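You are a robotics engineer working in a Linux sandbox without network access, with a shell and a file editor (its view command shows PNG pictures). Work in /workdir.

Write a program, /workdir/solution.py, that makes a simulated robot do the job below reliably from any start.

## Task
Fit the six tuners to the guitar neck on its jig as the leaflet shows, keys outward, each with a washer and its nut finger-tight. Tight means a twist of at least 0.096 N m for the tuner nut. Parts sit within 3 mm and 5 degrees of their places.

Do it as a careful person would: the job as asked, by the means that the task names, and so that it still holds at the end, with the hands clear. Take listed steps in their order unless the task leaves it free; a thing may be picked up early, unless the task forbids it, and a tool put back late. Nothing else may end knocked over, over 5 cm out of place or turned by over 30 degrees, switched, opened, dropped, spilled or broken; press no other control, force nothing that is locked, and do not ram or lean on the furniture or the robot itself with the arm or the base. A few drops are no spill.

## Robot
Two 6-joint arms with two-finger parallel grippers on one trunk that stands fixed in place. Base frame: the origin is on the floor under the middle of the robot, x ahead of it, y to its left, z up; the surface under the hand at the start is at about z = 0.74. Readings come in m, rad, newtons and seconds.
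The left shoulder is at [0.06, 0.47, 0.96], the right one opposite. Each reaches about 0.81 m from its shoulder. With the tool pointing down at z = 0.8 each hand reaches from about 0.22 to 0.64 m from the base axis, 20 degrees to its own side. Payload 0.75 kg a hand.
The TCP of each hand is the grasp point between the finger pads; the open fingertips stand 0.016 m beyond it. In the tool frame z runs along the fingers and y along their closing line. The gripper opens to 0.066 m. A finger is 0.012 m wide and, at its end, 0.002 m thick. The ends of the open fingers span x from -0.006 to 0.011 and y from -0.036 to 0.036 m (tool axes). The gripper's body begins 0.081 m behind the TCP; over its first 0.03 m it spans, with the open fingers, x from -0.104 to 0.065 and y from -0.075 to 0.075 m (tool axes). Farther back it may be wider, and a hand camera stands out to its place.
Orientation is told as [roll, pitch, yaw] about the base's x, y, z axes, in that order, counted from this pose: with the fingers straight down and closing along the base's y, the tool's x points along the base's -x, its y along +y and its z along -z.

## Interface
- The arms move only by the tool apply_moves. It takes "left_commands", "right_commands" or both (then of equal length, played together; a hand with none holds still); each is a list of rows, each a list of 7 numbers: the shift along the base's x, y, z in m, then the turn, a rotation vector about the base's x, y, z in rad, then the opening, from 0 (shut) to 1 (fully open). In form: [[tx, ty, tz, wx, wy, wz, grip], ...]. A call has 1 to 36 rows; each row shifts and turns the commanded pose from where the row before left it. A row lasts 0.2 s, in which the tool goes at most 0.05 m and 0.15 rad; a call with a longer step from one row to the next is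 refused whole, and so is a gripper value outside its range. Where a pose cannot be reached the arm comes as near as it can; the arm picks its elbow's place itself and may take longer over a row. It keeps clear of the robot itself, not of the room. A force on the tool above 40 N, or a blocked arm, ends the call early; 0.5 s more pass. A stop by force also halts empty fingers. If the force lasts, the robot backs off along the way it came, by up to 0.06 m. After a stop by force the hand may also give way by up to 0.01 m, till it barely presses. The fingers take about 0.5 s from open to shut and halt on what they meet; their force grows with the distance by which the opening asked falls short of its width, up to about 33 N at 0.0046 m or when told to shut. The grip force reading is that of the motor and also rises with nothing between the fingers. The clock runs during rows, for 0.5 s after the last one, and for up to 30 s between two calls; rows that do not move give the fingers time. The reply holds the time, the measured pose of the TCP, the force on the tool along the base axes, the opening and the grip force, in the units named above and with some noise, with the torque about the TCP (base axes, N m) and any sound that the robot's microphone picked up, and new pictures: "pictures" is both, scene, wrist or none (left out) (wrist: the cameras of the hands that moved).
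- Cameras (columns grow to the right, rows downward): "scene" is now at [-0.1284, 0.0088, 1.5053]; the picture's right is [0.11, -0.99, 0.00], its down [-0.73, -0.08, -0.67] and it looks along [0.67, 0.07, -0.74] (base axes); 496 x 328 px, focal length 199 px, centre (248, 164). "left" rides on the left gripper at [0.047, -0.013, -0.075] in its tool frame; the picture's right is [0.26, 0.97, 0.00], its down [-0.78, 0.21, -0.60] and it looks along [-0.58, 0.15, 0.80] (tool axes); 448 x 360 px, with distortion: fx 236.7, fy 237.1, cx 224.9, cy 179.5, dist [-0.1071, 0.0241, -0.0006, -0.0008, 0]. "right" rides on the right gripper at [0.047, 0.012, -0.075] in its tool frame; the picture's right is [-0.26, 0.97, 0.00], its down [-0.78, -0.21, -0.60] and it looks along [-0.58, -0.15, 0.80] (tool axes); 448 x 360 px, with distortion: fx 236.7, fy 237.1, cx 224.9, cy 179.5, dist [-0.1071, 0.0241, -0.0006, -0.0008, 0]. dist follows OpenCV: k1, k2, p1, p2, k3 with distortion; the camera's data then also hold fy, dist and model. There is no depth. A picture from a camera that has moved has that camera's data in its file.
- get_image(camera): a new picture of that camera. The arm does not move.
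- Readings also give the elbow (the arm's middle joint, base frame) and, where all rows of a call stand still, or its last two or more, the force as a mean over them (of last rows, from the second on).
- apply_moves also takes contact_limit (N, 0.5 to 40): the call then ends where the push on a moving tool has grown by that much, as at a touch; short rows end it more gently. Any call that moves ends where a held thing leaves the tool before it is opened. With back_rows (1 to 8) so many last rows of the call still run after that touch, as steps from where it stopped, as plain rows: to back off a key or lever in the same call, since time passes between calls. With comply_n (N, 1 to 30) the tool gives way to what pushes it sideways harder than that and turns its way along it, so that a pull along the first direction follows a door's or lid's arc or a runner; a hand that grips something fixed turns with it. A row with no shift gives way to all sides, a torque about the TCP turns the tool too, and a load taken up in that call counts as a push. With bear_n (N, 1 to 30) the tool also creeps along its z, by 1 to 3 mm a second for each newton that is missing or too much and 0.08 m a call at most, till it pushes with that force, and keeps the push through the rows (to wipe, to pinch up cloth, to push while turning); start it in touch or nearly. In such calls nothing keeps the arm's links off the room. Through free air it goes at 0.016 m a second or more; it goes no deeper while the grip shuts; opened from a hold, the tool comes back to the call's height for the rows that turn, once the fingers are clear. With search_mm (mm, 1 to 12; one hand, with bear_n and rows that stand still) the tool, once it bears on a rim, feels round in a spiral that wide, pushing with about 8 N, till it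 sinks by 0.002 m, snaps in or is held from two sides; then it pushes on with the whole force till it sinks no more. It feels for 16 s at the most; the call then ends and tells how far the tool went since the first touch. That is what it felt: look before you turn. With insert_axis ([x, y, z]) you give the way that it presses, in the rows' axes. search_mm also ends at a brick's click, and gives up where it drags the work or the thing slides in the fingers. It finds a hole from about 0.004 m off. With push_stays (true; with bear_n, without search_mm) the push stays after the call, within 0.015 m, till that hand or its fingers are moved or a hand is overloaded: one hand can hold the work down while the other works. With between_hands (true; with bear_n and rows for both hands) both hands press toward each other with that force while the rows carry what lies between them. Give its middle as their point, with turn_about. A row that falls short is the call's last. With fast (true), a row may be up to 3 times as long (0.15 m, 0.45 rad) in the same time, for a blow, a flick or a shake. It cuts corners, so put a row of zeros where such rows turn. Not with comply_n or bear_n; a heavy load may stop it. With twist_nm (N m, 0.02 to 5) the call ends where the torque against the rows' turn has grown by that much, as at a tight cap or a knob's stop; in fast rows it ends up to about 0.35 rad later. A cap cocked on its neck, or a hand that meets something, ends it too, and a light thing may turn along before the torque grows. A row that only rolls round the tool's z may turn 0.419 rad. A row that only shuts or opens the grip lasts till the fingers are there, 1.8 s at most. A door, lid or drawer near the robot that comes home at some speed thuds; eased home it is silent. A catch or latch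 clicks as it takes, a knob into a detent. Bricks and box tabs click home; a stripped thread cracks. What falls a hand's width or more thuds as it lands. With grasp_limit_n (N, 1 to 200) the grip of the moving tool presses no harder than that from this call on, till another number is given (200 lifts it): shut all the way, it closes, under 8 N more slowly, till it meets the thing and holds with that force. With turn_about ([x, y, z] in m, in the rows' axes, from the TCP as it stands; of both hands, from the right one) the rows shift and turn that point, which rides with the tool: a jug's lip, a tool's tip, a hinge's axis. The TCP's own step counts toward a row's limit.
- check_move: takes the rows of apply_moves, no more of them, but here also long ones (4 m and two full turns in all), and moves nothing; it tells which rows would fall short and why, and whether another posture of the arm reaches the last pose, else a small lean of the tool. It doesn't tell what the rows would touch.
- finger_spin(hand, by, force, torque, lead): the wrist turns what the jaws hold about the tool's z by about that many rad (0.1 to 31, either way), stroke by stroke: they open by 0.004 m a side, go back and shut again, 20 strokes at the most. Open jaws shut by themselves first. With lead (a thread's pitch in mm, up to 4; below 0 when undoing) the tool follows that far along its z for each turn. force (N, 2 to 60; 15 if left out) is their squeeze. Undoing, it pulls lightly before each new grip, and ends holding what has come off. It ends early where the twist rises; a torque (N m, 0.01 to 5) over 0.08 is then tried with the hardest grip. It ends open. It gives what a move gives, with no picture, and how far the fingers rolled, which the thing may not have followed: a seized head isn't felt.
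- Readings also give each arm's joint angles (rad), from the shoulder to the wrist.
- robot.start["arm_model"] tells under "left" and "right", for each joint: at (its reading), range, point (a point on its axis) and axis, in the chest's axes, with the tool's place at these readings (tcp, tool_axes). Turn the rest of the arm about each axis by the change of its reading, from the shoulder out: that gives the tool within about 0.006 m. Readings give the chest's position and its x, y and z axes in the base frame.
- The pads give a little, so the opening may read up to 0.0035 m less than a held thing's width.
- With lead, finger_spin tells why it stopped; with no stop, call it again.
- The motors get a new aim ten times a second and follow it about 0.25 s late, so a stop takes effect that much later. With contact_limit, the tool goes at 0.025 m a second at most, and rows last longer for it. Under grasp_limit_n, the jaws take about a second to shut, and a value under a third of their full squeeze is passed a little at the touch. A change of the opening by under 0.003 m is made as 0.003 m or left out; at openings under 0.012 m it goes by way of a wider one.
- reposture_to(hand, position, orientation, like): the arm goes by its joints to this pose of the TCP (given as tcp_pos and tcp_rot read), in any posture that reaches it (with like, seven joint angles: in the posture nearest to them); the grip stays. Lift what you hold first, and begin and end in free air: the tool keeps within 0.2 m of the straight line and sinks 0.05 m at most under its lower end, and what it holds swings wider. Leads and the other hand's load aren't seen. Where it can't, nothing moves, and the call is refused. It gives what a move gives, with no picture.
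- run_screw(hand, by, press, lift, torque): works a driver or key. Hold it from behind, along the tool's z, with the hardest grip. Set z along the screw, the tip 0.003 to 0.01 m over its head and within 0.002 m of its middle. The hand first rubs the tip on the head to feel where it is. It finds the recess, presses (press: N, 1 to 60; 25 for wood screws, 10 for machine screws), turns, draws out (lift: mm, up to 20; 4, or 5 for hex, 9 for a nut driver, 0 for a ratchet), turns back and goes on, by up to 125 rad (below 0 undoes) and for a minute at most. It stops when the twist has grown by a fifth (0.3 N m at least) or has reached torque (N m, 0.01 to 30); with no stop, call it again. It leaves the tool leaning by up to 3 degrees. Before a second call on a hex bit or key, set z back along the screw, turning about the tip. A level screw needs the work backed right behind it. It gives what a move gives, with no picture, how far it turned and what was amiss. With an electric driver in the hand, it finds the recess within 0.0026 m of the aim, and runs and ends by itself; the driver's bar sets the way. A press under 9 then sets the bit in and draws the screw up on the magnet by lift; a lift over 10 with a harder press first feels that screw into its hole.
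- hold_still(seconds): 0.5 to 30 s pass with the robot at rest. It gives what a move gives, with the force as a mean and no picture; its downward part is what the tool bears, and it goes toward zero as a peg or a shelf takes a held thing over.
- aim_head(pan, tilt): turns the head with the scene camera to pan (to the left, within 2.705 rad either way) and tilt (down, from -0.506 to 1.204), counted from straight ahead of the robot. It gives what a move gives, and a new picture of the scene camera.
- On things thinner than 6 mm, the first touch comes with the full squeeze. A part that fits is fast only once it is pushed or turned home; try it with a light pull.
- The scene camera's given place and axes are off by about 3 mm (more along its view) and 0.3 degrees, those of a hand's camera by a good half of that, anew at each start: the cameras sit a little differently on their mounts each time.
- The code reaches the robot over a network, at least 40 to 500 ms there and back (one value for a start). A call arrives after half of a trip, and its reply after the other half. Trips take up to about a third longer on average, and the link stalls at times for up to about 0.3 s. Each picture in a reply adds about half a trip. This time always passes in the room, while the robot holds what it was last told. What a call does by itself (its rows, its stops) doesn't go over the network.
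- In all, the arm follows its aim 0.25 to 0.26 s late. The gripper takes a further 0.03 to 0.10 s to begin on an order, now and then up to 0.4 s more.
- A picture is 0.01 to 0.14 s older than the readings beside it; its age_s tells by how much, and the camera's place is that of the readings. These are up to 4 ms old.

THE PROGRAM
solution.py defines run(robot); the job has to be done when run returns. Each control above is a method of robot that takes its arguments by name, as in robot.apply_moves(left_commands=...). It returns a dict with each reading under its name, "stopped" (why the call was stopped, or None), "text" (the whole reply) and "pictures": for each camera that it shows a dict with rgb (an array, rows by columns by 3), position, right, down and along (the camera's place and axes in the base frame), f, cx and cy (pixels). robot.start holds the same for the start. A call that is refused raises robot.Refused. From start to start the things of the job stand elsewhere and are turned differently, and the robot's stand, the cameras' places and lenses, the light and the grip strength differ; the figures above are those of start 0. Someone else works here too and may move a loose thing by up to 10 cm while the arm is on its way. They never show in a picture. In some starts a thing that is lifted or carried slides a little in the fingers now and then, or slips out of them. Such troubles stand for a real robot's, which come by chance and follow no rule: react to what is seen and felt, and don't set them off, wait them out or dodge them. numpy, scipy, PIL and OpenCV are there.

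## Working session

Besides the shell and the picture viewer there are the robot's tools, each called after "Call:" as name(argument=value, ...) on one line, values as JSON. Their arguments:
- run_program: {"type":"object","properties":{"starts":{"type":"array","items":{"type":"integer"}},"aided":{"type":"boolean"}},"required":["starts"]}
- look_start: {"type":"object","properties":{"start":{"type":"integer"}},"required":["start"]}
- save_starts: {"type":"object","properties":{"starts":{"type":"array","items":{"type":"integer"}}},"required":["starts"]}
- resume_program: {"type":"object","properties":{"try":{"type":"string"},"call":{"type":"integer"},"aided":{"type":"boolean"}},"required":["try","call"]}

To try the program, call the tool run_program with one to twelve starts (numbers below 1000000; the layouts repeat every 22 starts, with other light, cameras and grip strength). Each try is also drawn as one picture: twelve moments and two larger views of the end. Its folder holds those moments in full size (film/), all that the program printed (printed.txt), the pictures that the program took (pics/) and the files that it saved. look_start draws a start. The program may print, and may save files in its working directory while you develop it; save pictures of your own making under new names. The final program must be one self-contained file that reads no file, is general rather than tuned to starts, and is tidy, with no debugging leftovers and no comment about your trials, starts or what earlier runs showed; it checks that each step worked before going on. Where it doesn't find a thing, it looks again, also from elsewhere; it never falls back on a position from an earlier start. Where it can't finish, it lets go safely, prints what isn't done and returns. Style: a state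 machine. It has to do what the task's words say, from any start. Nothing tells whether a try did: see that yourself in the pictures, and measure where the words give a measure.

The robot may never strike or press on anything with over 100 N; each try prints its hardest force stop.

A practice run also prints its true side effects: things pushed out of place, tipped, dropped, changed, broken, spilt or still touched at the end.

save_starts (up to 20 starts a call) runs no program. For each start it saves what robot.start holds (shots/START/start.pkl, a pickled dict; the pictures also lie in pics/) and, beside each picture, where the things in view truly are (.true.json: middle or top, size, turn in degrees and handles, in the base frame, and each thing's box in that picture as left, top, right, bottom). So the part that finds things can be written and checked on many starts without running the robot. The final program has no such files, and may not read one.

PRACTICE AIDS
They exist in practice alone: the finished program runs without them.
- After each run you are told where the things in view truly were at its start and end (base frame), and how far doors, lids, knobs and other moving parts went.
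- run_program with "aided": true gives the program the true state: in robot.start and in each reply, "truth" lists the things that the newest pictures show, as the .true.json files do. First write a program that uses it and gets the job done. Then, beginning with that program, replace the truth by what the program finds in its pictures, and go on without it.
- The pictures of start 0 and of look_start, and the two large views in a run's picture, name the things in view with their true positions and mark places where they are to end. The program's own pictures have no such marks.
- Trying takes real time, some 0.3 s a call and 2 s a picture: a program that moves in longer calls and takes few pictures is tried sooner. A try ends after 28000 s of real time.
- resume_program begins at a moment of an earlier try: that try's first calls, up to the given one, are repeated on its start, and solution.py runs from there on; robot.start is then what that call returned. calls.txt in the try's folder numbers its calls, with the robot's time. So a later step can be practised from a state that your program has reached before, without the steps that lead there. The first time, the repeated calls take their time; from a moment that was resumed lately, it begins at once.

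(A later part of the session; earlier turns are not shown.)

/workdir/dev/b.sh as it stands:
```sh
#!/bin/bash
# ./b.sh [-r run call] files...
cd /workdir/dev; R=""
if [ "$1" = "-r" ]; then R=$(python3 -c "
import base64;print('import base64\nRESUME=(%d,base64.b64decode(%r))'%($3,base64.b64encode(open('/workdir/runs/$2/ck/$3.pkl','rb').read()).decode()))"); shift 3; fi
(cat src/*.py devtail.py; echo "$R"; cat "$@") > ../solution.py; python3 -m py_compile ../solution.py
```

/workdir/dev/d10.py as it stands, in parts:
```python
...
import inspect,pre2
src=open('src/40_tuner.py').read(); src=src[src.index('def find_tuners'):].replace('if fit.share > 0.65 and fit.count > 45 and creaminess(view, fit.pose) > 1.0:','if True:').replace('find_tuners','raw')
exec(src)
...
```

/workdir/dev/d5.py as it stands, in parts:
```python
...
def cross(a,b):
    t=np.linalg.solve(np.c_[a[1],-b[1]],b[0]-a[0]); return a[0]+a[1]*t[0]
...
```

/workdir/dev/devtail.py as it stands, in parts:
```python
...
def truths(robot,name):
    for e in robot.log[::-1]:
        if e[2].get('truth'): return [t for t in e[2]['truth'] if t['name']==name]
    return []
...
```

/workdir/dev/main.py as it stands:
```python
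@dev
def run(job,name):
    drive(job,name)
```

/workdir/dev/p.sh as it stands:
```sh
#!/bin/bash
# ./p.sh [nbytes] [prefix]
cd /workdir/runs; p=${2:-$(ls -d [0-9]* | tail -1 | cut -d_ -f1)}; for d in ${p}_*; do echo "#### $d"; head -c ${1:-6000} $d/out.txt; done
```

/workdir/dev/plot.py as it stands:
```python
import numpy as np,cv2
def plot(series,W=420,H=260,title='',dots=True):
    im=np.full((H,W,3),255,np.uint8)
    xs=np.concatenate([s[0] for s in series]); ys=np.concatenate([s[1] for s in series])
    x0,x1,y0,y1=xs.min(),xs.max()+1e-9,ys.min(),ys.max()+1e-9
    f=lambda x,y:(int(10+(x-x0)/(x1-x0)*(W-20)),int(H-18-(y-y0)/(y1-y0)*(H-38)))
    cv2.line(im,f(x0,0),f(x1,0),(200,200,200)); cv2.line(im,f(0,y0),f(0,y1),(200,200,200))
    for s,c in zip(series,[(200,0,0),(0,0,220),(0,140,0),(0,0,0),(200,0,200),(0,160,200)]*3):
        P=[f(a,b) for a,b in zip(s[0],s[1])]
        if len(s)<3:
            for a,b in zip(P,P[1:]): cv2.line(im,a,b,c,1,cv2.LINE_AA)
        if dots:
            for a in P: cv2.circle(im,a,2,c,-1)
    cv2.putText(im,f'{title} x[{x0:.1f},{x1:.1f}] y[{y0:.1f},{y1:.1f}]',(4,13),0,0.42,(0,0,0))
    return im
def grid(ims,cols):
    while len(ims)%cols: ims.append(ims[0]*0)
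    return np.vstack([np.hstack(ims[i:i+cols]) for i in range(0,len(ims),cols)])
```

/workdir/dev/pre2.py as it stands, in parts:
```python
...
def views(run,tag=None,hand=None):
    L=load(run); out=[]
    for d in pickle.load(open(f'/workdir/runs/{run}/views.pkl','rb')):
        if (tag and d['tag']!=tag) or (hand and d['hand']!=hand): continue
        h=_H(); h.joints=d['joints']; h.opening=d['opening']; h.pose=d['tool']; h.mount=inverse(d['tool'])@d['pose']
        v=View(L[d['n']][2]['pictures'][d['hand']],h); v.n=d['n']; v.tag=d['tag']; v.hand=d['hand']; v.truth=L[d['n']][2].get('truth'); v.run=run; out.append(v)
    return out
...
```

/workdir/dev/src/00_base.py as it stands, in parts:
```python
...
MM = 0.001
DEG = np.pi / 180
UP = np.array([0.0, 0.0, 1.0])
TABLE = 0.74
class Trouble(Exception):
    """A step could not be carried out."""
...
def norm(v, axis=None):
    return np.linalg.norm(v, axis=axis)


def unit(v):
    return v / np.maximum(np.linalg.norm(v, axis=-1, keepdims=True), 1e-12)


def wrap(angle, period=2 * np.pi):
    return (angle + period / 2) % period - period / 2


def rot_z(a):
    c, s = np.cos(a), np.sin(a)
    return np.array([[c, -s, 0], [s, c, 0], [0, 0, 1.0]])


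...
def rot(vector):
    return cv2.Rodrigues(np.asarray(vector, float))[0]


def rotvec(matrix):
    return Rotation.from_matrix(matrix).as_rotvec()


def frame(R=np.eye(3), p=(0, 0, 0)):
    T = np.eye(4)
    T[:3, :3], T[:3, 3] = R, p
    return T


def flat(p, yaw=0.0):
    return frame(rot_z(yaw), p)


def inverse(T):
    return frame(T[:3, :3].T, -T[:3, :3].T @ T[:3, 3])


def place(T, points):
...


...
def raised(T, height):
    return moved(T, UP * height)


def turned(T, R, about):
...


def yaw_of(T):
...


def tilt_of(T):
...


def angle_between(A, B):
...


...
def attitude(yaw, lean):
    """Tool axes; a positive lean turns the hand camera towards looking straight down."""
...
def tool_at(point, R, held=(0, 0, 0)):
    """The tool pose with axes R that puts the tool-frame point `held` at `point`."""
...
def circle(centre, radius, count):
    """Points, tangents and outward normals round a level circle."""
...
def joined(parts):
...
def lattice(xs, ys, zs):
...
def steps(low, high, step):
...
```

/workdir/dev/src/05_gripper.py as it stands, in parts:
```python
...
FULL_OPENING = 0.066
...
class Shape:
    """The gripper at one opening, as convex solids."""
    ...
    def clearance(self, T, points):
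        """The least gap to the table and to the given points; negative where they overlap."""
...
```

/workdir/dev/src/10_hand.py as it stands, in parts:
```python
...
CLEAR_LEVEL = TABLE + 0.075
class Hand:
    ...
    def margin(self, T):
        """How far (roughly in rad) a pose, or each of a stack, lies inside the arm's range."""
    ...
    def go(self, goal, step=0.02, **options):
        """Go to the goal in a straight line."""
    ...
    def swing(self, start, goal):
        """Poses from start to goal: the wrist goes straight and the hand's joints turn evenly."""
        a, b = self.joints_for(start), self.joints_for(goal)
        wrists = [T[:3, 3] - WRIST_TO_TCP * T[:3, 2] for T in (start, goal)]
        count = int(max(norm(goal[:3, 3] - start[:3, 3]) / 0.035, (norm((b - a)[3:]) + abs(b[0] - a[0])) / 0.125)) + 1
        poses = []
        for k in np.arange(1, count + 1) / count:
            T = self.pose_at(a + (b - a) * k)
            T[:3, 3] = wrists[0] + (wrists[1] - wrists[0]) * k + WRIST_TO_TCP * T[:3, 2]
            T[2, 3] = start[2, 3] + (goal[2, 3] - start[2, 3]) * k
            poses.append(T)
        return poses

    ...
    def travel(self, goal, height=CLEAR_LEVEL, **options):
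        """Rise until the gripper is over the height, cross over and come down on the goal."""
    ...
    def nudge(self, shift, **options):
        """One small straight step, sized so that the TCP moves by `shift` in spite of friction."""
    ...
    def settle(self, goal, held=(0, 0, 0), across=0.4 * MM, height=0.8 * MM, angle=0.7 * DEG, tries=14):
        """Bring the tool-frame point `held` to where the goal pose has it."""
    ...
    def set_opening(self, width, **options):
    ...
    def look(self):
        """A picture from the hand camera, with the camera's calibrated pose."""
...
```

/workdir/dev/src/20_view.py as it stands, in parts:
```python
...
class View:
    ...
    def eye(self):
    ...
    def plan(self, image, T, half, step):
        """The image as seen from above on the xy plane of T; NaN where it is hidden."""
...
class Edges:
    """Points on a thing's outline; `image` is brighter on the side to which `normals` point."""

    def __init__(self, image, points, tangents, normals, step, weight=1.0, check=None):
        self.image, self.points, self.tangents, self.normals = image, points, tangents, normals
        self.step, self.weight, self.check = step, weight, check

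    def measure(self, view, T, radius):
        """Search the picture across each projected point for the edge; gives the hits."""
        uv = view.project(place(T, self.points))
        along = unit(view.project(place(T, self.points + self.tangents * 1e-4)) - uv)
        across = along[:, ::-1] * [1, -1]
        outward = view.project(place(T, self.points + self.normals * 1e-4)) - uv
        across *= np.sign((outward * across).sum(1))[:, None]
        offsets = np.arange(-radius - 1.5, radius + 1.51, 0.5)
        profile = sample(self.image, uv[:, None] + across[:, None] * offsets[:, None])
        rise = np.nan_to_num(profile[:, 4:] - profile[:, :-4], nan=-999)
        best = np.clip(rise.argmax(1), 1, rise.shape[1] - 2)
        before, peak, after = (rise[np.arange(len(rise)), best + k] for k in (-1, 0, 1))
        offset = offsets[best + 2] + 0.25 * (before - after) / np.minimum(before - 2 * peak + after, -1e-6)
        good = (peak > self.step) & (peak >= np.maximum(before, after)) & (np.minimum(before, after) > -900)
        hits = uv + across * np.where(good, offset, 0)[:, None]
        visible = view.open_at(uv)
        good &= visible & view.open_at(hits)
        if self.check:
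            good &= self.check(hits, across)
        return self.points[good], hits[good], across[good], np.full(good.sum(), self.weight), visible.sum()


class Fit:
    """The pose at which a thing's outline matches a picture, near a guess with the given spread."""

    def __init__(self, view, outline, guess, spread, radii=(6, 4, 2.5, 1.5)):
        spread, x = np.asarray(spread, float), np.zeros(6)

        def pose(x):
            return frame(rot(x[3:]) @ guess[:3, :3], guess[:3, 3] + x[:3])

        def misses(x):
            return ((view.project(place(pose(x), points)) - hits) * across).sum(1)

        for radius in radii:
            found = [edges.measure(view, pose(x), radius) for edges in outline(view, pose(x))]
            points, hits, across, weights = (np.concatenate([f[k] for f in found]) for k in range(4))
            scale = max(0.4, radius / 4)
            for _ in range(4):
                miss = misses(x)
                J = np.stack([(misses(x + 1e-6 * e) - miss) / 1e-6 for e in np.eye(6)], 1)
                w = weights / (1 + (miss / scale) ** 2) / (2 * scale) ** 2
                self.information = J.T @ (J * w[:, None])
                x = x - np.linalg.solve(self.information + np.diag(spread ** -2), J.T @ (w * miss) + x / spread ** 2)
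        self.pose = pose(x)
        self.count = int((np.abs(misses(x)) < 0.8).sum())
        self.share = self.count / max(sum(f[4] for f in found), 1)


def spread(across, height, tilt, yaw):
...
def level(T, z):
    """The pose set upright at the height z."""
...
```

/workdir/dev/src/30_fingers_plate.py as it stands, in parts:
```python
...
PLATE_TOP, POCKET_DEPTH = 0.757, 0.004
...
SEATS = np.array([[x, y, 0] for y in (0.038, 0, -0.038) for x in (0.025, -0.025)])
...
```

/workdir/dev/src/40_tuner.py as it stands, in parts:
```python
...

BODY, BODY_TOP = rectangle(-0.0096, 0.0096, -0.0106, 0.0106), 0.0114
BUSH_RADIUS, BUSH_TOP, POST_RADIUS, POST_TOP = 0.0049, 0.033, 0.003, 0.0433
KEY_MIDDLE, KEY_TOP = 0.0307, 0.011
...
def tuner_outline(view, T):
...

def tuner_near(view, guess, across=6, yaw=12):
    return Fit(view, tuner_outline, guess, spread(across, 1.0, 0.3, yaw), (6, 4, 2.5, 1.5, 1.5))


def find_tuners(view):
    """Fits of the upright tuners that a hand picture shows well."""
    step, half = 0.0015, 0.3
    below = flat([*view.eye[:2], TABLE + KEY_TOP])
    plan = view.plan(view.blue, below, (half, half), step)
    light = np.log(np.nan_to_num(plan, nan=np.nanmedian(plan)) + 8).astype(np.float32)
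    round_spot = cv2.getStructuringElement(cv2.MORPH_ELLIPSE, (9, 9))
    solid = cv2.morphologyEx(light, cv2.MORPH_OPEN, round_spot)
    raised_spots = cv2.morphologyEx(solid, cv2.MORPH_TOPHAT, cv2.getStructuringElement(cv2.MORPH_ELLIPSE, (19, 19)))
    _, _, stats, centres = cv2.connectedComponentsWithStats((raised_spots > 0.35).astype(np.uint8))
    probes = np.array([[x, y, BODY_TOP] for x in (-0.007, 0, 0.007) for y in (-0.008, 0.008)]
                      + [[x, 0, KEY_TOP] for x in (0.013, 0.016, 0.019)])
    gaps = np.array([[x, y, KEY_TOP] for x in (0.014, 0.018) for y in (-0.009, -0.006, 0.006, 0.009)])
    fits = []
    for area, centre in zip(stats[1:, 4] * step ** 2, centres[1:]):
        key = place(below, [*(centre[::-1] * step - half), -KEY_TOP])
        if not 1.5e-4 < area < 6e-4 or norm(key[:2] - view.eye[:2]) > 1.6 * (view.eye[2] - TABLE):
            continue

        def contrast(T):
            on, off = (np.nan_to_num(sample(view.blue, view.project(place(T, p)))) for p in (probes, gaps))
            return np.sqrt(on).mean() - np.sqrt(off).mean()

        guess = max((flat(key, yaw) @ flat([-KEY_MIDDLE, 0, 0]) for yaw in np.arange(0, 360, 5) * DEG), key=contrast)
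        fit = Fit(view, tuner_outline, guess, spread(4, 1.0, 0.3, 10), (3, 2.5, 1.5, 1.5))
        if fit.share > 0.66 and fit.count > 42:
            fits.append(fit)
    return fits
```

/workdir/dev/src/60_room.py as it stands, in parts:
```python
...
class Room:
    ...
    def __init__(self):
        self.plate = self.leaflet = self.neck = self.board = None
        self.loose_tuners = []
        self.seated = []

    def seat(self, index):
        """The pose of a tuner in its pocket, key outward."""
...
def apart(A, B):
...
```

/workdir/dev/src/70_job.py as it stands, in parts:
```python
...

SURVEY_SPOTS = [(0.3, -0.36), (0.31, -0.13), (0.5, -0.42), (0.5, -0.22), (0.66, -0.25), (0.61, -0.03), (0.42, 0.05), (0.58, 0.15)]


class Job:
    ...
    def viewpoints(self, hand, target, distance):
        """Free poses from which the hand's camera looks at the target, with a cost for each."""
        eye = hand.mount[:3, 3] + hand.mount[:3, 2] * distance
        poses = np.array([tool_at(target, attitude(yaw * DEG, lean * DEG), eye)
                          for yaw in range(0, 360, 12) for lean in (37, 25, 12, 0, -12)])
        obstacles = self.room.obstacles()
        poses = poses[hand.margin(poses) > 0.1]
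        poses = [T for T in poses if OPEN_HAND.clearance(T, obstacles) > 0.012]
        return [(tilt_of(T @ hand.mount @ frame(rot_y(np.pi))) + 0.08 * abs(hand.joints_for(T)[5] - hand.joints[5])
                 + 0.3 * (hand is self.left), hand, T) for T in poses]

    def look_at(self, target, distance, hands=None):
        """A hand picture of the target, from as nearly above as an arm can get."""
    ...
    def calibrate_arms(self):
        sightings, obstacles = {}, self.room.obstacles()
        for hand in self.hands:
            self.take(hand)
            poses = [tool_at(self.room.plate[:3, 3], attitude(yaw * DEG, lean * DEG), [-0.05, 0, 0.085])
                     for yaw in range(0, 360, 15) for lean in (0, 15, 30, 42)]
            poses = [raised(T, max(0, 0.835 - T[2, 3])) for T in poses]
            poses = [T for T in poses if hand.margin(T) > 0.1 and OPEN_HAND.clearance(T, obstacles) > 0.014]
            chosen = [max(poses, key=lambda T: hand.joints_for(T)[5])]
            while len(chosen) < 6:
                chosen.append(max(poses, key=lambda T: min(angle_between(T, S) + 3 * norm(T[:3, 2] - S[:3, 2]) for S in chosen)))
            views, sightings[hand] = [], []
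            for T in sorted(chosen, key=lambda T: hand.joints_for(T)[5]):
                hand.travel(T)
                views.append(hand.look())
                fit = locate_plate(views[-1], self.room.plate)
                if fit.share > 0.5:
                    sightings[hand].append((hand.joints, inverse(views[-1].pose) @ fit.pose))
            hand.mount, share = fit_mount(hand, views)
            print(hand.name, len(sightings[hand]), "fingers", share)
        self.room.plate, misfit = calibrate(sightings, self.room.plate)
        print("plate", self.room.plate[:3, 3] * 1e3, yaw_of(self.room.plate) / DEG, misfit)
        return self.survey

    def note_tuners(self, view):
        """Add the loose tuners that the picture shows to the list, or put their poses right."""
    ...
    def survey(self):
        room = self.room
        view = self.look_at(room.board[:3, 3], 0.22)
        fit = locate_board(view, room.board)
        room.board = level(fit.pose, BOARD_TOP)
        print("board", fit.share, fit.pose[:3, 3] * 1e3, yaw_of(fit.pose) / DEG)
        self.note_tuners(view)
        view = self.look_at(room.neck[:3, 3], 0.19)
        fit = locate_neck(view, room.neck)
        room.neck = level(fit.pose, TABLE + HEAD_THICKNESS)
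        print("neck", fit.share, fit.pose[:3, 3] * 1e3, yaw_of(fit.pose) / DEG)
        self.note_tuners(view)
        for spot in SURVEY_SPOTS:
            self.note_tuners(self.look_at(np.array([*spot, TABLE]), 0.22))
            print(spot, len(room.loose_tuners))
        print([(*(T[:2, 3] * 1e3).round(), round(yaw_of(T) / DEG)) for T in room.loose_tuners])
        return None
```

View /workdir/v/t.png

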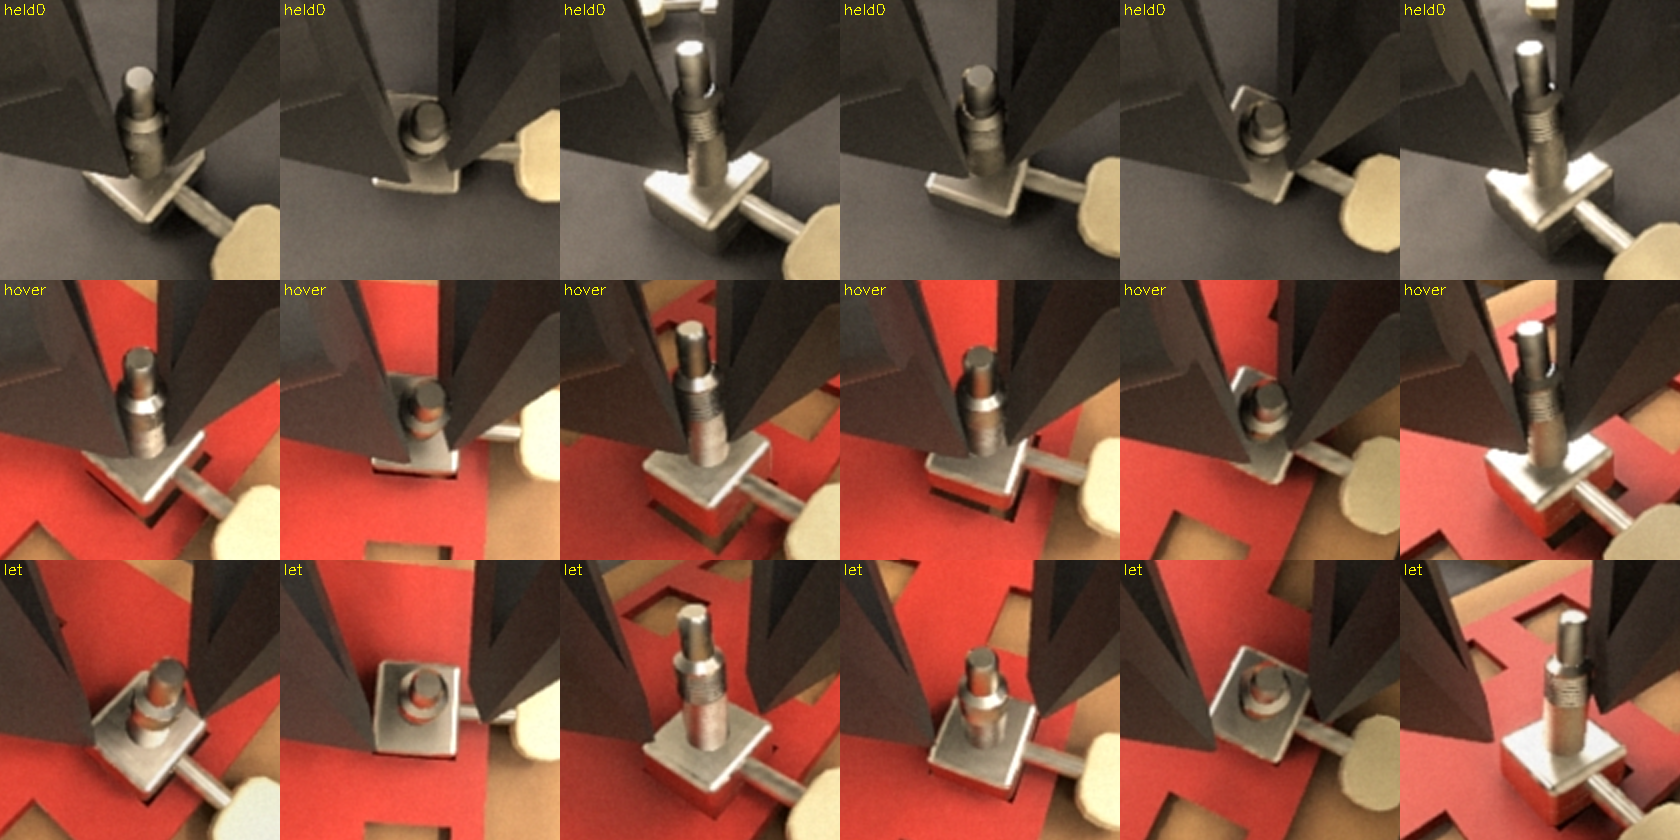

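```bash
cd /workdir/dev; python3 - <<'EOF'
v=open('src/20_view.py').read()
v=v.replace('''"""Points on a thing's outline; `image` is brighter on the side to which `normals` point."""

    def __init__(self, image, points, tangents, normals, step, weight=1.0, check=None):
        self.image, self.points, self.tangents, self.normals = image, points, tangents, normals
        self.step, self.weight, self.check = step, weight, check''','''"""Points on a thing's outline; `image` is brighter on the side to which `normals` point, unless `either_way`."""

    def __init__(self, image, points, tangents, normals, step, weight=1.0, check=None, either_way=False):
        self.image, self.points, self.tangents, self.normals = image, points, tangents, normals
        self.step, self.weight, self.check, self.either_way = step, weight, check, either_way''')
v=v.replace('''        rise = np.nan_to_num(profile[:, 4:] - profile[:, :-4], nan=-999)
''','''        rise = profile[:, 4:] - profile[:, :-4]
        rise = np.nan_to_num(np.abs(rise) if self.either_way else rise, nan=-999)
''')
open('src/20_view.py','w').write(v)
t=open('src/40_tuner.py').read()
t=t.replace('''def tuner_near(''','''def post_outline(view, T, lowest=0.036):
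    """The rim of the post's top and the two sides of the post."""
    towards = unit(place(inverse(T), view.eye) * [1, 1, 0])
    heights = steps(lowest, POST_TOP - 0.001, 0.0007)[:, None] * UP
    sides = [(side * POST_RADIUS + heights, np.tile(UP, (len(heights), 1)), np.tile(side, (len(heights), 1)))
             for side in (np.cross(UP, towards), np.cross(towards, UP))]
    return [Edges(view.blue, *joined([circle(UP * POST_TOP, POST_RADIUS - 0.0004, 20), *sides]), 8, 0.6, either_way=True)]


def whole_tuner_outline(view, T):
    return tuner_outline(view, T) + post_outline(view, T)


def tuner_near(''').replace("0.0049, 0.033, 0.003, 0.0433","0.0049, 0.033, 0.0028, 0.0433")
open('src/40_tuner.py','w').write(t)
EOF
cat > d11.py <<'EOF'
from pre2 import *
V=views('020_start7'); pl=flat([0.3947,-0.0402,PLATE_TOP],-0.4*DEG)
W=spread(2,2,4,6); R=(4,3,2,1.5,1.5)
def best(v,T,tilts,W):
    Ts=[T]+[T@frame(rot(np.array([np.cos(a),np.sin(a),0])*k*DEG),[0,0,0.011*np.sin(k*DEG)]) for k in tilts for a in np.arange(8)*np.pi/4]
    F=[Fit(v,whole_tuner_outline,S,W,R) for S in Ts]; return F[0],max(F[1:],key=lambda f:f.count)
A=[];ims=[]
for i,v in enumerate(V):
    if v.tag=='find': T=min(find_tuners(v),key=lambda f:norm(f.pose[:2,3]-[0.3855,-0.389])).pose; T=level(T,TABLE); first=True
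    if v.tag=='pick': T=level(Fit(v,tuner_outline,T,spread(3,0.3,0.1,5)).pose,TABLE)
    if v.tag=='held0':
        f=Fit(v,tuner_outline,T,spread(2,0.1,0.5,2),(4,2.5,1.5,1.5)); held=inverse(v.tool)@f.pose; w0=Fit(v,whole_tuner_outline,f.pose,W,R); b=inverse(f.pose)@w0.pose; o='%s %s'%((b[:3,3]*1e3).round(1),(rotvec(b[:3,:3])*57).round(1))
    if v.tag=='held' and first:
        first=False; w=Fit(v,whole_tuner_outline,v.tool@held,W,R); d=inverse(v.tool@held)@w.pose; o+=' | %s %s %.2f'%((d[:3,3]*1e3).round(1),(rotvec(d[:3,:3])*57).round(1),w.share); A.append(np.r_[b[:3,3]*1e3,rotvec(b[:3,:3])*57,d[:3,3]*1e3,rotvec(d[:3,:3])*57])
    if v.tag=='let':
        k=np.argmin([apart(v.tool@held,pl@flat(s)) for s in SEATS]); S=pl@flat(SEATS[k]-UP*0.004,0 if SEATS[k,0]>0 else np.pi); a,w=best(v,S,(11,),spread(0.7,0.5,2,2)); d=inverse(S)@w.pose
        t=min([t for t in v.truth if t['name']=='tuner'],key=lambda t:norm(np.array(t['centre'][:2])-S[:2,3]))
        print('let %d %.2f (%.0f) vs %d %.2f (%.0f)'%(a.count,a.share,tilt_of(a.pose)/DEG,w.count,w.share,tilt_of(w.pose)/DEG),t['tilt'],end='; ')
print(); A=np.array(A); print(A.mean(0)); print(A.std(0))
EOF
python3 d11.py | sed 's/  */ /g'
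```

```text
let 50 0.42 (2) vs 71 0.65 (11) 11; let 78 0.71 (1) vs 52 0.58 (8) 0; let 75 0.61 (0) vs 82 0.68 (8) 0; let 83 0.67 (0) vs 62 0.51 (11) 0; let 107 0.84 (1) vs 63 0.49 (13) 0; let 58 0.45 (0) vs 60 0.57 (8) 9; let 73 0.61 (1) vs 68 0.56 (11) 0; let 86 0.75 (1) vs 77 0.70 (9) 0; let 81 0.64 (1) vs 60 0.49 (8) 0; let 90 0.75 (0) vs 65 0.59 (10) 0; let 84 0.69 (1) vs 71 0.56 (11) 0; let 80 0.63 (1) vs 88 0.70 (9) 0; let 67 0.64 (1) vs 56 0.52 (10) 0; let 100 0.77 (1) vs 67 0.62 (8) 0; let 88 0.70 (1) vs 52 0.42 (11) 0; let 62 0.50 (2) vs 89 0.76 (11) 15; let 78 0.64 (0) vs 65 0.64 (11) 0; let 102 0.82 (1) vs 73 0.57 (10) 0; let 89 0.74 (0) vs 64 0.52 (12) 0; let 83 0.74 (1) vs 65 0.56 (11) 0; let 85 0.71 (0) vs 60 0.50 (9) 0; let 88 0.70 (0) vs 85 0.69 (11) 0; let 76 0.76 (1) vs 66 0.61 (11) 0; let 86 0.68 (1) vs 70 0.55 (9) 0; 
[ 0.15 -0.12 -0.28 -0.36 -0.22 0.05 0.02 -0.11 -0.01 -0.21 0.02 0.02]
[0.14 0.28 0.48 1.28 0.83 0.45 0.2 0.49 0.65 1.23 0.67 0.7 ]
```

```bash
cd /workdir/dev; python3 - <<'EOF'
v=open('src/20_view.py').read()
v=v.replace('''    """The pose at which a thing's outline matches a picture, near a guess with the given spread."""

    def __init__(self, view, outline, guess, spread, radii=(6, 4, 2.5, 1.5)):
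        spread, x = np.asarray(spread, float), np.zeros(6)

        def pose(x):
            return frame(rot(x[3:]) @ guess[:3, :3], guess[:3, 3] + x[:3])
''','''    """The pose at which a thing's outline matches a picture, near a guess with the given spread along `axes`."""

    def __init__(self, view, outline, guess, spread, radii=(6, 4, 2.5, 1.5), axes=np.eye(3)):
        x = np.zeros(6)

        def pose(x):
            return frame(rot(axes @ x[3:]) @ guess[:3, :3], guess[:3, 3] + axes @ x[:3])
''').replace("self.information","information")
open('src/20_view.py','w').write(v)
t=open('src/40_tuner.py').read()
t=t.replace('''def find_tuners(''','''def tuner_in_hand(view, guess):
    """The pose of a tuner pinched by its bush; the pads leave it free only along their faces."""
    pads = np.c_[np.cross(view.tool[:3, 1], UP), view.tool[:3, 1], UP]
    freedom = np.r_[np.array([2, 0.2, 2]) * MM, np.array([0.4, 4, 6]) * DEG]
    pinch = place(view.tool, PINCH)
    loose = Fit(view, whole_tuner_outline, guess, freedom, (4, 3, 2, 1.5, 1.5), pads)
    if loose.share > 0.6 and norm(loose.pose[:3, 3] - guess[:3, 3]) < 1.3 * MM and angle_between(loose.pose, guess) < 3.5 * DEG:
        return Fit(view, whole_tuner_outline, guess, spread(0.7, 0.2, 0.7, 2), (3, 2, 1.5, 1.5))
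    guesses = [turned(raised(guess, drop * MM), rot(pads[:, 1] * swing * DEG) @ rot_z(yaw * DEG), pinch)
               for drop in (0, -4) for swing in (-10, 0, 10) for yaw in (-12, 0, 12)]
    return max([loose] + [Fit(view, whole_tuner_outline, T, freedom, (8, 5, 3, 2, 1.5), pads) for T in guesses],
               key=lambda fit: fit.share * np.sqrt(fit.count))


def sits_flat(view, seat):
    """Whether the tuner stands upright in its pocket rather than with an edge on the rim."""
    upright, *cocked = [Fit(view, whole_tuner_outline, seat @ frame(rot(axis * 11 * DEG), UP * 0.002 * norm(axis)),
                            spread(0.7, 0.5, 2, 2), (4, 3, 2, 1.5, 1.5))
                        for axis in (np.zeros(3), *circle((0, 0, 0), 1, 8)[0])]
    print("sits", upright.count, round(upright.share, 2), round(max(fit.share for fit in cocked), 2))
    return upright.share > max(0.45, max(fit.share for fit in cocked) - 0.08)


def find_tuners(''')
t=t.replace("BODY, BODY_TOP =","PINCH = np.array([0.003, 0, 0.008])\nBODY, BODY_TOP =")
open('src/40_tuner.py','w').write(t)

j=open('src/70_job.py').read()
j=j.replace('''SURVEY_SPOTS = [(0.3, -0.36), (0.31, -0.13), (0.5, -0.42), (0.5, -0.22), (0.66, -0.25), (0.61, -0.03), (0.42, 0.05), (0.58, 0.15)]
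''','''SURVEY_SPOTS = [(0.3, -0.32), (0.5, -0.4), (0.65, -0.2), (0.28, -0.12), (0.61, -0.03), (0.42, 0.05), (0.58, 0.15), (0.68, -0.38),
                (0.68, -0.08), (0.24, -0.42), (0.22, -0.22), (0.22, -0.03), (0.42, -0.25), (0.42, -0.1), (0.55, -0.12),
                (0.42, -0.52), (0.6, -0.52), (0.42, 0.22), (0.55, 0.05), (0.3, 0.12)]

TUNER_LEANS, TUNER_AZIMUTHS = lattice([0, 12, 22, 30, 38, 45, -12, -24, -36, -44, -51], range(0, 360, 10), [0]).T[:2]
TUNER_GRIPS = np.array([tool_at(UP * (0.025 if lean > -40 else 0.029), attitude(azimuth * DEG, lean * DEG),
                                PINCH + UP * (0 if lean > -40 else 0.003)) for lean, azimuth in zip(TUNER_LEANS, TUNER_AZIMUTHS)])
CARRYING_COST = 0.6 * (TUNER_LEANS / 45) ** 2
SEATING_COST = (CARRYING_COST + np.where(TUNER_LEANS < -24, np.inf, 1.2 * (TUNER_LEANS / 45) ** 2)
                + np.interp(np.abs(wrap(TUNER_AZIMUTHS, 360)), [0, 40, 70, 100, 135, 160], [4, 2.5, 0.6, 0, 0, 0.4]))
REGRIP_COST = 2.0


class Lost(Trouble):
    """The part is no longer between the fingers."""
''')
a=j.index("            poses = [tool_at(self.room.plate"); b=j.index("            chosen = [max(")
j=j[:a]+'''            poses = []
            for distance in (0.187, 0.24, 0.3):
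                if len(poses) < 20:
                    poses += [T for _, _, T in self.viewpoints(hand, self.room.plate[:3, 3], distance) if T[2, 3] > 0.81]
'''+j[b:]
j=j.replace("sightings, obstacles = {}, self.room.obstacles()","sightings = {}").replace("for lean in (37, 25, 12, 0, -12)]","for lean in (37, 25, 12, 0, -12, -24)]")
a=j.index("        for spot in SURVEY_SPOTS:")
j=j[:a]+'''        return self.search_tuners

    def search_tuners(self):
        room = self.room
        for spot in SURVEY_SPOTS:
            if len(room.loose_tuners) + len(room.seated) >= 6:
                break
            self.note_tuners(self.look_at(np.array([*spot, TABLE]), 0.22))
        print([(*(T[:2, 3] * 1e3).round(), round(yaw_of(T) / DEG)) for T in room.loose_tuners])
        if not room.loose_tuners:
            raise Trouble("no more tuners were found")
        return self.choose_tuner

    # ------------------------------------------------------------ tuners into the pockets

    def efforts(self, part, grips, opening=None):
        """For each hand and grip, how awkward it is at the part's pose; with an opening, also whether it is free."""
        poses = part @ grips
        margins = np.array([np.minimum(hand.margin(poses), hand.margin(raised(poses, 0.06))) for hand in self.hands])
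        costs = np.where(margins > 0.01, 0.15 / (0.05 + np.abs(margins)), np.inf)
        if opening:
            shape, obstacles = Shape(opening), self.room.obstacles(apart_from=part)
            obstacles = obstacles[norm(obstacles - part[:3, 3], 1) < 0.26]
            for k in np.flatnonzero(np.isfinite(costs).any(0)):
                gap = shape.clearance(poses[k], obstacles)
                costs[:, k] += np.interp(gap, [0.002, 0.006], [1, 0]) if gap > 0.002 else np.inf
        return costs

    def free_spots(self, tuner):
        """Poses on the bare table, amid the things that are known to stand on it, where this tuner could be set down."""
        room = self.room
        known = np.array([T[:2, 3] for T in (room.plate, room.neck, room.board, *room.loose_tuners)] + room.used_spots)
        faces = ConvexHull(known).equations
        obstacles = room.obstacles(apart_from=tuner)[::3, :2]
        spots = [*lattice(steps(0.24, 0.72, 0.03), steps(-0.5, 0.2, 0.03), [0])[:, :2], tuner[:2, 3]]
        spots = [p for p in spots if (faces[:, :2] @ p + faces[:, 2]).max() < 0.01 and norm(obstacles - p, 1).min() > 0.05]
        return [flat([*p, TABLE], yaw) for p in spots for yaw in np.arange(0, 360, 30) * DEG + p.sum() * 50]

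    def choose_tuner(self):
        """Choose a tuner and a grip that puts it into the next pocket, or else sets it down where such a grip will do."""
        room = self.room
        if len(room.seated) == 6:
            return self.find_neck
        if not room.loose_tuners:
            return self.search_tuners
        self.seat = max(set(range(6)) - set(room.seated), key=lambda k: norm(room.seat(k)[:3, 3] - self.right.shoulder))
        seating = self.efforts(room.seat(self.seat), TUNER_GRIPS, 0.024) + SEATING_COST
        picks = [self.efforts(T, TUNER_GRIPS, 0.032) + CARRYING_COST for T in room.loose_tuners]
        plans = [(pick + seating, 0, T, None) for pick, T in zip(picks, room.loose_tuners)]
        if min(plan[0].min() for plan in plans) > seating.min() + REGRIP_COST:
            for pick, T in zip(picks, room.loose_tuners):
                def by_way_of(spot, opening=None):
                    there = self.efforts(spot, TUNER_GRIPS, opening)
                    onward = min((there + CARRYING_COST + seating).min(), 20 + 30 * norm(spot[:3, 3] - self.right.shoulder))
                    return pick + there, REGRIP_COST + onward + 2 * apart(spot, T), T, spot

                rough = sorted(map(by_way_of, self.free_spots(T)), key=lambda plan: plan[0].min() + plan[1])
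                plans += [by_way_of(plan[3], 0.032) for plan in rough[:24:3]]
        costs, onward, self.tuner, self.spot = min(plans, key=lambda plan: plan[0].min() + plan[1])
        if not np.isfinite(costs.min()):
            raise Trouble("no tuner can be reached")
        hand, grip = np.unravel_index(costs.argmin(), costs.shape)
        self.hand, self.grip = self.hands[hand], TUNER_GRIPS[grip]
        print("plan", self.hand.name, self.tuner[:2, 3] * 1e3, "lean", TUNER_LEANS[grip], "az", TUNER_AZIMUTHS[grip], "cost", round(costs.min(), 2),
              "seat", self.seat, "spot", None if self.spot is None else (self.spot[:2, 3] * 1e3, round(onward, 1)))
        return self.pick_tuner

    def forget(self, tuner):
        self.room.used_spots.append(tuner[:2, 3])
        self.room.loose_tuners = [T for T in self.room.loose_tuners if apart(T, tuner) > 0.018]

    def pick_tuner(self):
        room, hand, planned = self.room, self.hand, self.tuner
        view = self.look_at(place(planned, [0.012, 0, 0.01]), 0.17, [hand])
        self.forget(planned)
        self.note_tuners(view)
        tuner = min(room.loose_tuners, key=lambda T: apart(T, planned), default=None)
        if tuner is None or apart(tuner, planned) > 0.012 or angle_between(tuner, planned) > 10 * DEG:
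            print("tuner not at its place")
            return self.search_tuners
        hand.grip = 0.03 / FULL_OPENING
        hand.travel(raised(tuner @ self.grip, 0.03))
        good_view = (tuner @ self.grip @ hand.mount)[2, 2] < -0.4
        if good_view:
            fit = Fit(hand.look(), whole_tuner_outline, tuner, spread(3, 0.3, 0.1, 5))
            print("near", fit.count, round(fit.share, 2), (fit.pose[:3, 3] - tuner[:3, 3]) * 1e3)
            if fit.share < 0.45:
                return self.choose_tuner
            tuner = level(fit.pose, TABLE)
        self.forget(tuner)
        hand.go(tuner @ self.grip, 0.008)
        hand.settle(tuner @ self.grip, PINCH)
        hand.set_opening(0)
        if not 0.0045 < hand.opening < 0.0105:
            print("bad grip", hand.opening)
            self.let_go(hand, 0.03)
            return self.search_tuners
        if good_view:
            tuner = Fit(hand.look(), whole_tuner_outline, tuner, spread(2, 0.1, 0.5, 2), (4, 2.5, 1.5, 1.5)).pose
        self.held = inverse(hand.pose) @ tuner
        return self.seat_tuner if self.spot is None else self.set_tuner_down

    def let_go(self, hand, opening, rise=0.03):
        hand.set_opening(opening)
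        hand.go(raised(hand.pose, rise), 0.01)

    def carry(self, goal, height):
        self.hand.travel(goal, height)
        self.check_grip()

    def check_grip(self):
        if self.hand.opening < 0.003:
            raise Lost("a part slipped out of the fingers")

    def set_tuner_down(self):
        hand = self.hand
        goal = self.spot @ inverse(self.held)
        self.carry(raised(goal, 0.008), CLEAR_LEVEL + 0.02)
        hand.settle(raised(goal, 0.004), self.held[:3, 3], across=3 * MM, height=1.5 * MM, angle=2 * DEG)
        self.lower(goal, -1.0 * MM, 5)
        self.check_grip()
        self.room.loose_tuners.append(level(hand.pose @ self.held, TABLE))
        self.let_go(hand, 0.026)
        return self.choose_tuner

    def lower(self, goal, depth, most, step=1.5 * MM):
        """Take the held part down in small steps until it is at the depth over its goal; gives the height reached."""
        for _ in range(most):
            error = self.hand.error(goal, self.held[:3, 3])
            if -error[2] < depth:
                break
            self.hand.nudge(np.r_[0.7 * error[:2], -step])
        return -self.hand.error(goal, self.held[:3, 3])[2]

    def seat_tuner(self):
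        """Line the tuner up just over its pocket, by one picture of both, and lower it in."""
        room, hand = self.room, self.hand
        rim = raised(room.seat(self.seat), POCKET_DEPTH)
        self.carry(raised(rim @ inverse(self.held), 0.007), CLEAR_LEVEL + 0.02)
        for attempt in range(5):
            for turn in range(7):
                view = hand.look()
                fit = tuner_in_hand(view, hand.pose @ self.held)
                d = inverse(hand.pose @ self.held) @ fit.pose
                if turn == 0:
                    print("in hand", fit.count, round(fit.share, 2), d[:3, 3] * 1e3, rotvec(d[:3, :3]) / DEG)
                if fit.share > 0.45 and (turn == 0 or norm(d[:3, 3]) > 1.2 * MM or angle_between(d, np.eye(4)) > 3 * DEG):
                    self.held = inverse(hand.pose) @ fit.pose
                plate = Fit(view, plate_outline, room.plate, spread(1, 1, 0.1, 0.1), (4, 3, 2, 1.5)).pose
                goal = plate @ inverse(room.plate) @ rim @ inverse(self.held)
                twist = rotvec(goal[:3, :3] @ hand.pose[:3, :3].T)
                if abs(twist[2]) < 0.5 * DEG and norm(twist[:2]) < 2 * DEG:
                    break
                hand.go(raised(goal, 0.005))
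                self.check_grip()
            settled = hand.settle(raised(goal, 0.0015), self.held[:3, 3], across=0.2 * MM, height=0.9 * MM, angle=np.pi, tries=40)
            height = self.lower(goal, -2.5 * MM, 4)
            print("  try", attempt, "turns", turn, settled, "height %.1f" % (height * 1e3), (plate[:3, 3] - room.plate[:3, 3]) * 1e3)
            self.check_grip()
            if height < -1.3 * MM:
                self.let_go(hand, 0.024)
                return self.check_tuner
            hand.nudge(UP * 0.007)
        raise Trouble("a tuner does not go into its pocket")

    def check_tuner(self):
        room, hand = self.room, self.hand
        hand.set_opening(0.045)
        view = hand.look()
        plate = Fit(view, plate_outline, room.plate, spread(1, 1, 0.1, 0.1), (4, 3, 2, 1.5)).pose
        seat = plate @ inverse(room.plate) @ room.seat(self.seat)
        print("truth", [(t['tilt'], t['foot_top_z']) for t in truths(self.robot, 'tuner') if norm(np.array(t['centre'][:2]) - place(seat, [0.0145, 0, 0])[:2]) < 0.02])
        if sits_flat(view, seat):
            room.seated.append(self.seat)
            return self.choose_tuner
        hand.set_opening(0.024)
        hand.go(seat @ self.grip, 0.008)
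        hand.settle(seat @ self.grip, PINCH)
        hand.set_opening(0)
        self.held = inverse(hand.pose) @ raised(seat, 0.002)
        return self.seat_tuner

    # ------------------------------------------------------------ the neck onto the posts

    def find_neck(self):
        return None


'''
open('src/70_job.py','w').write(j)
s=open('src/60_room.py').read().replace("        self.seated = []\n","        self.seated = []\n        self.used_spots = []\n"); open('src/60_room.py','w').write(s)
EOF
./b.sh main.py
```

```text
(no output)
```

Call:
run_program(starts=[7,13], aided=true)

```text
start 7: the program ran to its end; ended at 406 s after 299 calls; force stops 0; side effects: none; picture: runs/023_start7/film.png
truly, at the start (base frame, m): guitar neck middle [0.248, 0.327, 0.754], turned -87.0 degrees; tuner middle [0.549, -0.098, 0.762], turned -51.0 degrees; fibre washer middle [0.427, -0.203, 0.761], turned -97.0 degrees; tuner middle [0.401, -0.385, 0.762], turned 83.0 degrees; fibre washer middle [0.461, -0.207, 0.761], turned -97.0 degrees; tuner middle [0.337, -0.317, 0.762], turned -59.0 degrees; fibre washer middle [0.495, -0.211, 0.761], turned -97.0 degrees; tuner middle [0.335, -0.176, 0.762], turned 41.0 degrees; fibre washer middle [0.423, -0.237, 0.761], turned -97.0 degrees; tuner middle [0.64, -0.169, 0.762], turned 9.0 degrees; fibre washer middle [0.457, -0.241, 0.761], turned -97.0 degrees; tuner middle [0.282, -0.406, 0.762], turned -30.0 degrees; tuner nut middle [0.419, -0.271, 0.763], turned -97.0 degrees; tuner nut middle [0.453, -0.275, 0.763], turned -97.0 degrees; tuner nut middle [0.487, -0.278, 0.763], turned -97.0 degrees; tuner nut middle [0.415, -0.304, 0.763], turned -97.0 degrees
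truly, at the end (base frame, m): guitar neck middle [0.248, 0.327, 0.754], turned -87.0 degrees; tuner middle [0.354, -0.034, 0.774], turned -90.0 degrees; fibre washer middle [0.427, -0.203, 0.761], turned -97.0 degrees; tuner middle [0.432, -0.034, 0.774], turned 90.0 degrees; fibre washer middle [0.461, -0.207, 0.761], turned -97.0 degrees; tuner middle [0.432, 0.004, 0.774], turned 90.0 degrees; tuner middle [0.353, 0.004, 0.774], turned -90.0 degrees; fibre washer middle [0.423, -0.237, 0.761], turned -97.0 degrees; tuner middle [0.354, -0.072, 0.774], turned -90.0 degrees; fibre washer middle [0.457, -0.241, 0.761], turned -97.0 degrees; tuner middle [0.432, -0.072, 0.774], turned 90.0 degrees; fibre washer middle [0.491, -0.245, 0.761], turned -97.0 degrees; tuner nut middle [0.419, -0.271, 0.763], turned -97.0 degrees; tuner nut middle [0.453, -0.275, 0.763], turned -97.0 degrees; tuner nut middle [0.487, -0.278, 0.763], turned -97.0 degrees; tuner nut middle [0.415, -0.304, 0.763], turned -97.0 degrees

start 13: the program ran to its end; ended at 384 s after 285 calls; force stops 0; side effects: nk tuner4 is still touched; picture: runs/023_start13/film.png
truly, at the start (base frame, m): guitar neck middle [0.374, 0.273, 0.754], turned -89.0 degrees; tuner middle [0.448, -0.324, 0.762], turned 145.0 degrees; fibre washer middle [0.543, -0.132, 0.761], turned -106.0 degrees; tuner middle [0.356, -0.085, 0.762], turned 128.0 degrees; fibre washer middle [0.576, -0.141, 0.761], turned -106.0 degrees; tuner middle [0.381, -0.15, 0.762], turned 68.0 degrees; fibre washer middle [0.609, -0.151, 0.761], turned -106.0 degrees; tuner middle [0.45, 0.142, 0.762], turned 178.0 degrees; fibre washer middle [0.534, -0.165, 0.761], turned -106.0 degrees; tuner middle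 [0.627, 0.165, 0.762], turned -152.0 degrees; fibre washer middle [0.566, -0.174, 0.761], turned -106.0 degrees; tuner middle [0.653, -0.324, 0.762], turned -23.0 degrees; fibre washer middle [0.599, -0.184, 0.761], turned -106.0 degrees; tuner nut middle [0.524, -0.197, 0.763], turned -106.0 degrees; tuner nut middle [0.557, -0.207, 0.763], turned -106.0 degrees; tuner nut middle [0.59, -0.216, 0.763], turned -106.0 degrees
truly, at the end (base frame, m): guitar neck middle [0.374, 0.273, 0.754], turned -89.0 degrees; tuner middle [0.448, -0.324, 0.762], turned 145.0 degrees; tuner middle [0.356, -0.085, 0.762], turned 128.0 degrees; tuner middle [0.381, -0.15, 0.762], turned 68.0 degrees; tuner middle [0.584, 0.055, 0.782], turned 89.0 degrees; tuner middle [0.627, 0.165, 0.762], turned -152.0 degrees; tuner middle [0.653, -0.324, 0.762], turned -23.0 degrees; fibre washer middle [0.599, -0.184, 0.761], turned -106.0 degrees; tuner nut middle [0.59, -0.216, 0.763], turned -106.0 degrees; tuner nut middle [0.58, -0.249, 0.763], turned -106.0 degrees; peg board middle [0.562, -0.19, 0.752], turned -106.0 degrees; tuner leaflet middle [0.829, 0.068, 0.873], turned -78.0 degrees
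```

```bash
/workdir/dev/p.sh 7000 | sed -E 's/([0-9]\.[0-9]{2})[0-9]+/\1/g; s/  +/ /g' | tr '\n' '|' | sed 's/== choose/\n/g'
```

```text
#### 023_start13|== find_things [0]|scores 0.75 0.92 0.89 0.74|== calibrate_arms [3]|left 5 fingers 0.82|right 6 fingers 0.89|plate [545.12 17.42 757. ] 0.29 0.67|== survey [28]|board 0.98 [ 562.12 -189.66 751.89] -105.87|neck 0.73 [380.21 44.63 754.16] 1.71|== search_tuners [32]|[(450.0, 130.0, 88), (636.0, 155.0, 119), (659.0, -311.0, -112), (436.0, -330.0, 55), (345.0, -90.0, 38), (367.0, -139.0, -21)]|
_tuner [58]|plan left [450.46 129.67] lean 22 az 130 cost 1.62 seat 0 spot None|== pick_tuner [58]|near 108 0.81 [ 0.57 -0.23 0.07]|== seat_tuner [70]|in hand 76 0.9 [-0. -0.19 -0.02] [-0.07 0.4 0.21]| try 0 turns 0 False height -0.7 [0.41 0.18 0.03]|in hand 75 0.88 [ 0.04 -0.09 0.01] [-0.06 0.17 -0.39]| try 1 turns 1 True height -1.3 [0.6 0.15 0.07]|in hand 74 0.87 [ 0.04 -0.01 0. ] [ 0.11 0.09 -0.37]| try 2 turns 0 False height -1.1 [ 0.51 -0.06 0.13]|in hand 76 0.89 [-0.05 -0.02 0.02] [-0.18 -0.1 -0.67]| try 3 turns 1 False height -1.2 [ 0.44 0.17 -0.02]|in hand 77 0.92 [-0.08 -0.03 -0.01] [ 0.06 -0.07 -0.33]| try 4 turns 1 True height -1.0 [ 0.56 0.07 -0.05]|Traceback (most recent call last):| File "solution.py", line 1252, in run| f(job,name)| ~^^^^^^^^^^| File "solution.py", line 1265, in run| drive(job,name)| ~~~~~^^^^^^^^^^| File "solution.py", line 1260, in drive| TAG[0]=state.__name__; checkpoint(job,state.__name__); print('== %s [%d]'%(state.__name__,job.robot.n)); state=state()| ~~~~~^^| File "solution.py", line 1156, in seat_tuner| raise Trouble("a tuner does not go into its pocket")|<run_path>.Trouble: a tuner does not go into its pocket|#### 023_start7|== find_things [0]|scores 0.77 0.94 0.89 0.78|== calibrate_arms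 [3]|left 6 fingers 0.98|right 6 fingers 0.98|plate [394.08 -40.34 757. ] -0.37 0.69|== survey [28]|board 1.0 [ 454.41 -264.21 752.06] -96.97|neck 1.0 [261.51 90.8 755.16] 2.56|== search_tuners [32]|[(385.0, -389.0, -7), (561.0, -97.0, -141), (288.0, -399.0, -121), (326.0, -171.0, -51), (348.0, -314.0, -149), (638.0, -162.0, -82)]|
_tuner [38]|plan right [ 347.91 -314.05] lean 12 az 260 cost 0.84 seat 0 spot None|== pick_tuner [38]|near 76 0.69 [-0.49 0.18 0.17]|== seat_tuner [49]|in hand 56 0.84 [-0.14 -0.08 -0. ] [0.15 0.01 0.85]| try 0 turns 1 True height -4.2 [ 0.15 -0.23 -0.11]|== check_tuner [81]|truth [(0, [0.75, 0.79])]|sits 92 0.76 0.78|
_tuner [83]|plan right [ 325.52 -170.97] lean 12 az 100 cost 0.6 seat 1 spot None|== pick_tuner [83]|near 95 0.86 [0.12 0.95 0.04]|== seat_tuner [99]|in hand 38 0.59 [-0.02 -0.34 0.03] [-0.17 -0.55 0.87]| try 0 turns 1 True height -4.4 [ 0.36 -0.49 0.07]|== check_tuner [118]|truth [(0, [0.75, 0.79])]|sits 79 0.68 0.52|
_tuner [120]|plan right [ 385.09 -389.45] lean 0 az 260 cost 0.8 seat 2 spot None|== pick_tuner [120]|near 102 0.82 [-0.1 0.52 -0.09]|== seat_tuner [129]|in hand 55 0.71 [-0.18 -0.06 -0.03] [-0.01 0.31 0.23]| try 0 turns 0 True height -3.3 [ 0.1 -0.2 -0.18]|== check_tuner [149]|truth [(0, [0.75, 0.79])]|sits 109 0.84 0.64|
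_tuner [151]|plan right [ 285.53 -397.61] lean 12 az 120 cost 0.81 seat 4 spot None|== pick_tuner [151]|near 99 0.76 [0.16 0.16 0.14]|== seat_tuner [167]|in hand 66 0.74 [-0.02 -0.4 0.01] [-0.01 -0.35 0.8 ]| try 0 turns 1 True height -2.8 [-0.37 -0.05 -0.04]|== check_tuner [193]|truth [(0, [0.75, 0.79])]|sits 108 0.82 0.58|
_tuner [195]|plan right [560.61 -96.86] lean -24 az 210 cost 1.79 seat 3 spot None|== pick_tuner [195]|near 76 0.7 [-0.6 0.22 0.2 ]|== seat_tuner [204]|in hand 80 0.74 [0.69 0.43 2.9 ] [-1.44 2.97 0.29]| try 0 turns 2 True height 0.8 [-0.23 0.11 0.41]|in hand 71 0.66 [-0.08 -0.05 0.09] [ 0.02 -0.01 -0.96]| try 1 turns 1 True height 0.1 [ 0.09 -0.09 0.06]|in hand 82 0.77 [-0.16 -0.04 1.57] [-1.52 2.9 -1.39]| try 2 turns 1 True height -1.0 [-0.13 0.01 0.03]|in hand 78 0.74 [ 0.03 0.09 -0.01] [ 0.06 -0.01 -0.25]| try 3 turns 1 True height -1.4 [-0.22 0.23 0.46]|== check_tuner [265]|truth [(0, [0.75, 0.79])]|sits 80 0.7 0.65|
_tuner [267]|plan right [ 638.12 -162.2 ] lean -24 az 110 cost 1.57 seat 5 spot None|== pick_tuner [267]|near 90 0.71 [-0.41 0.65 -0. ]|== seat_tuner [276]|in hand 72 0.68 [ 0.06 -0.38 0.06] [-0.12 -0.03 0.73]| try 0 turns 1 True height -4.5 [ 0.38 -0. 0.16]|== check_tuner [297]|truth [(0, [0.75, 0.79])]|sits 87 0.69 0.54|
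_tuner [299]|== find_neck [299]|
```

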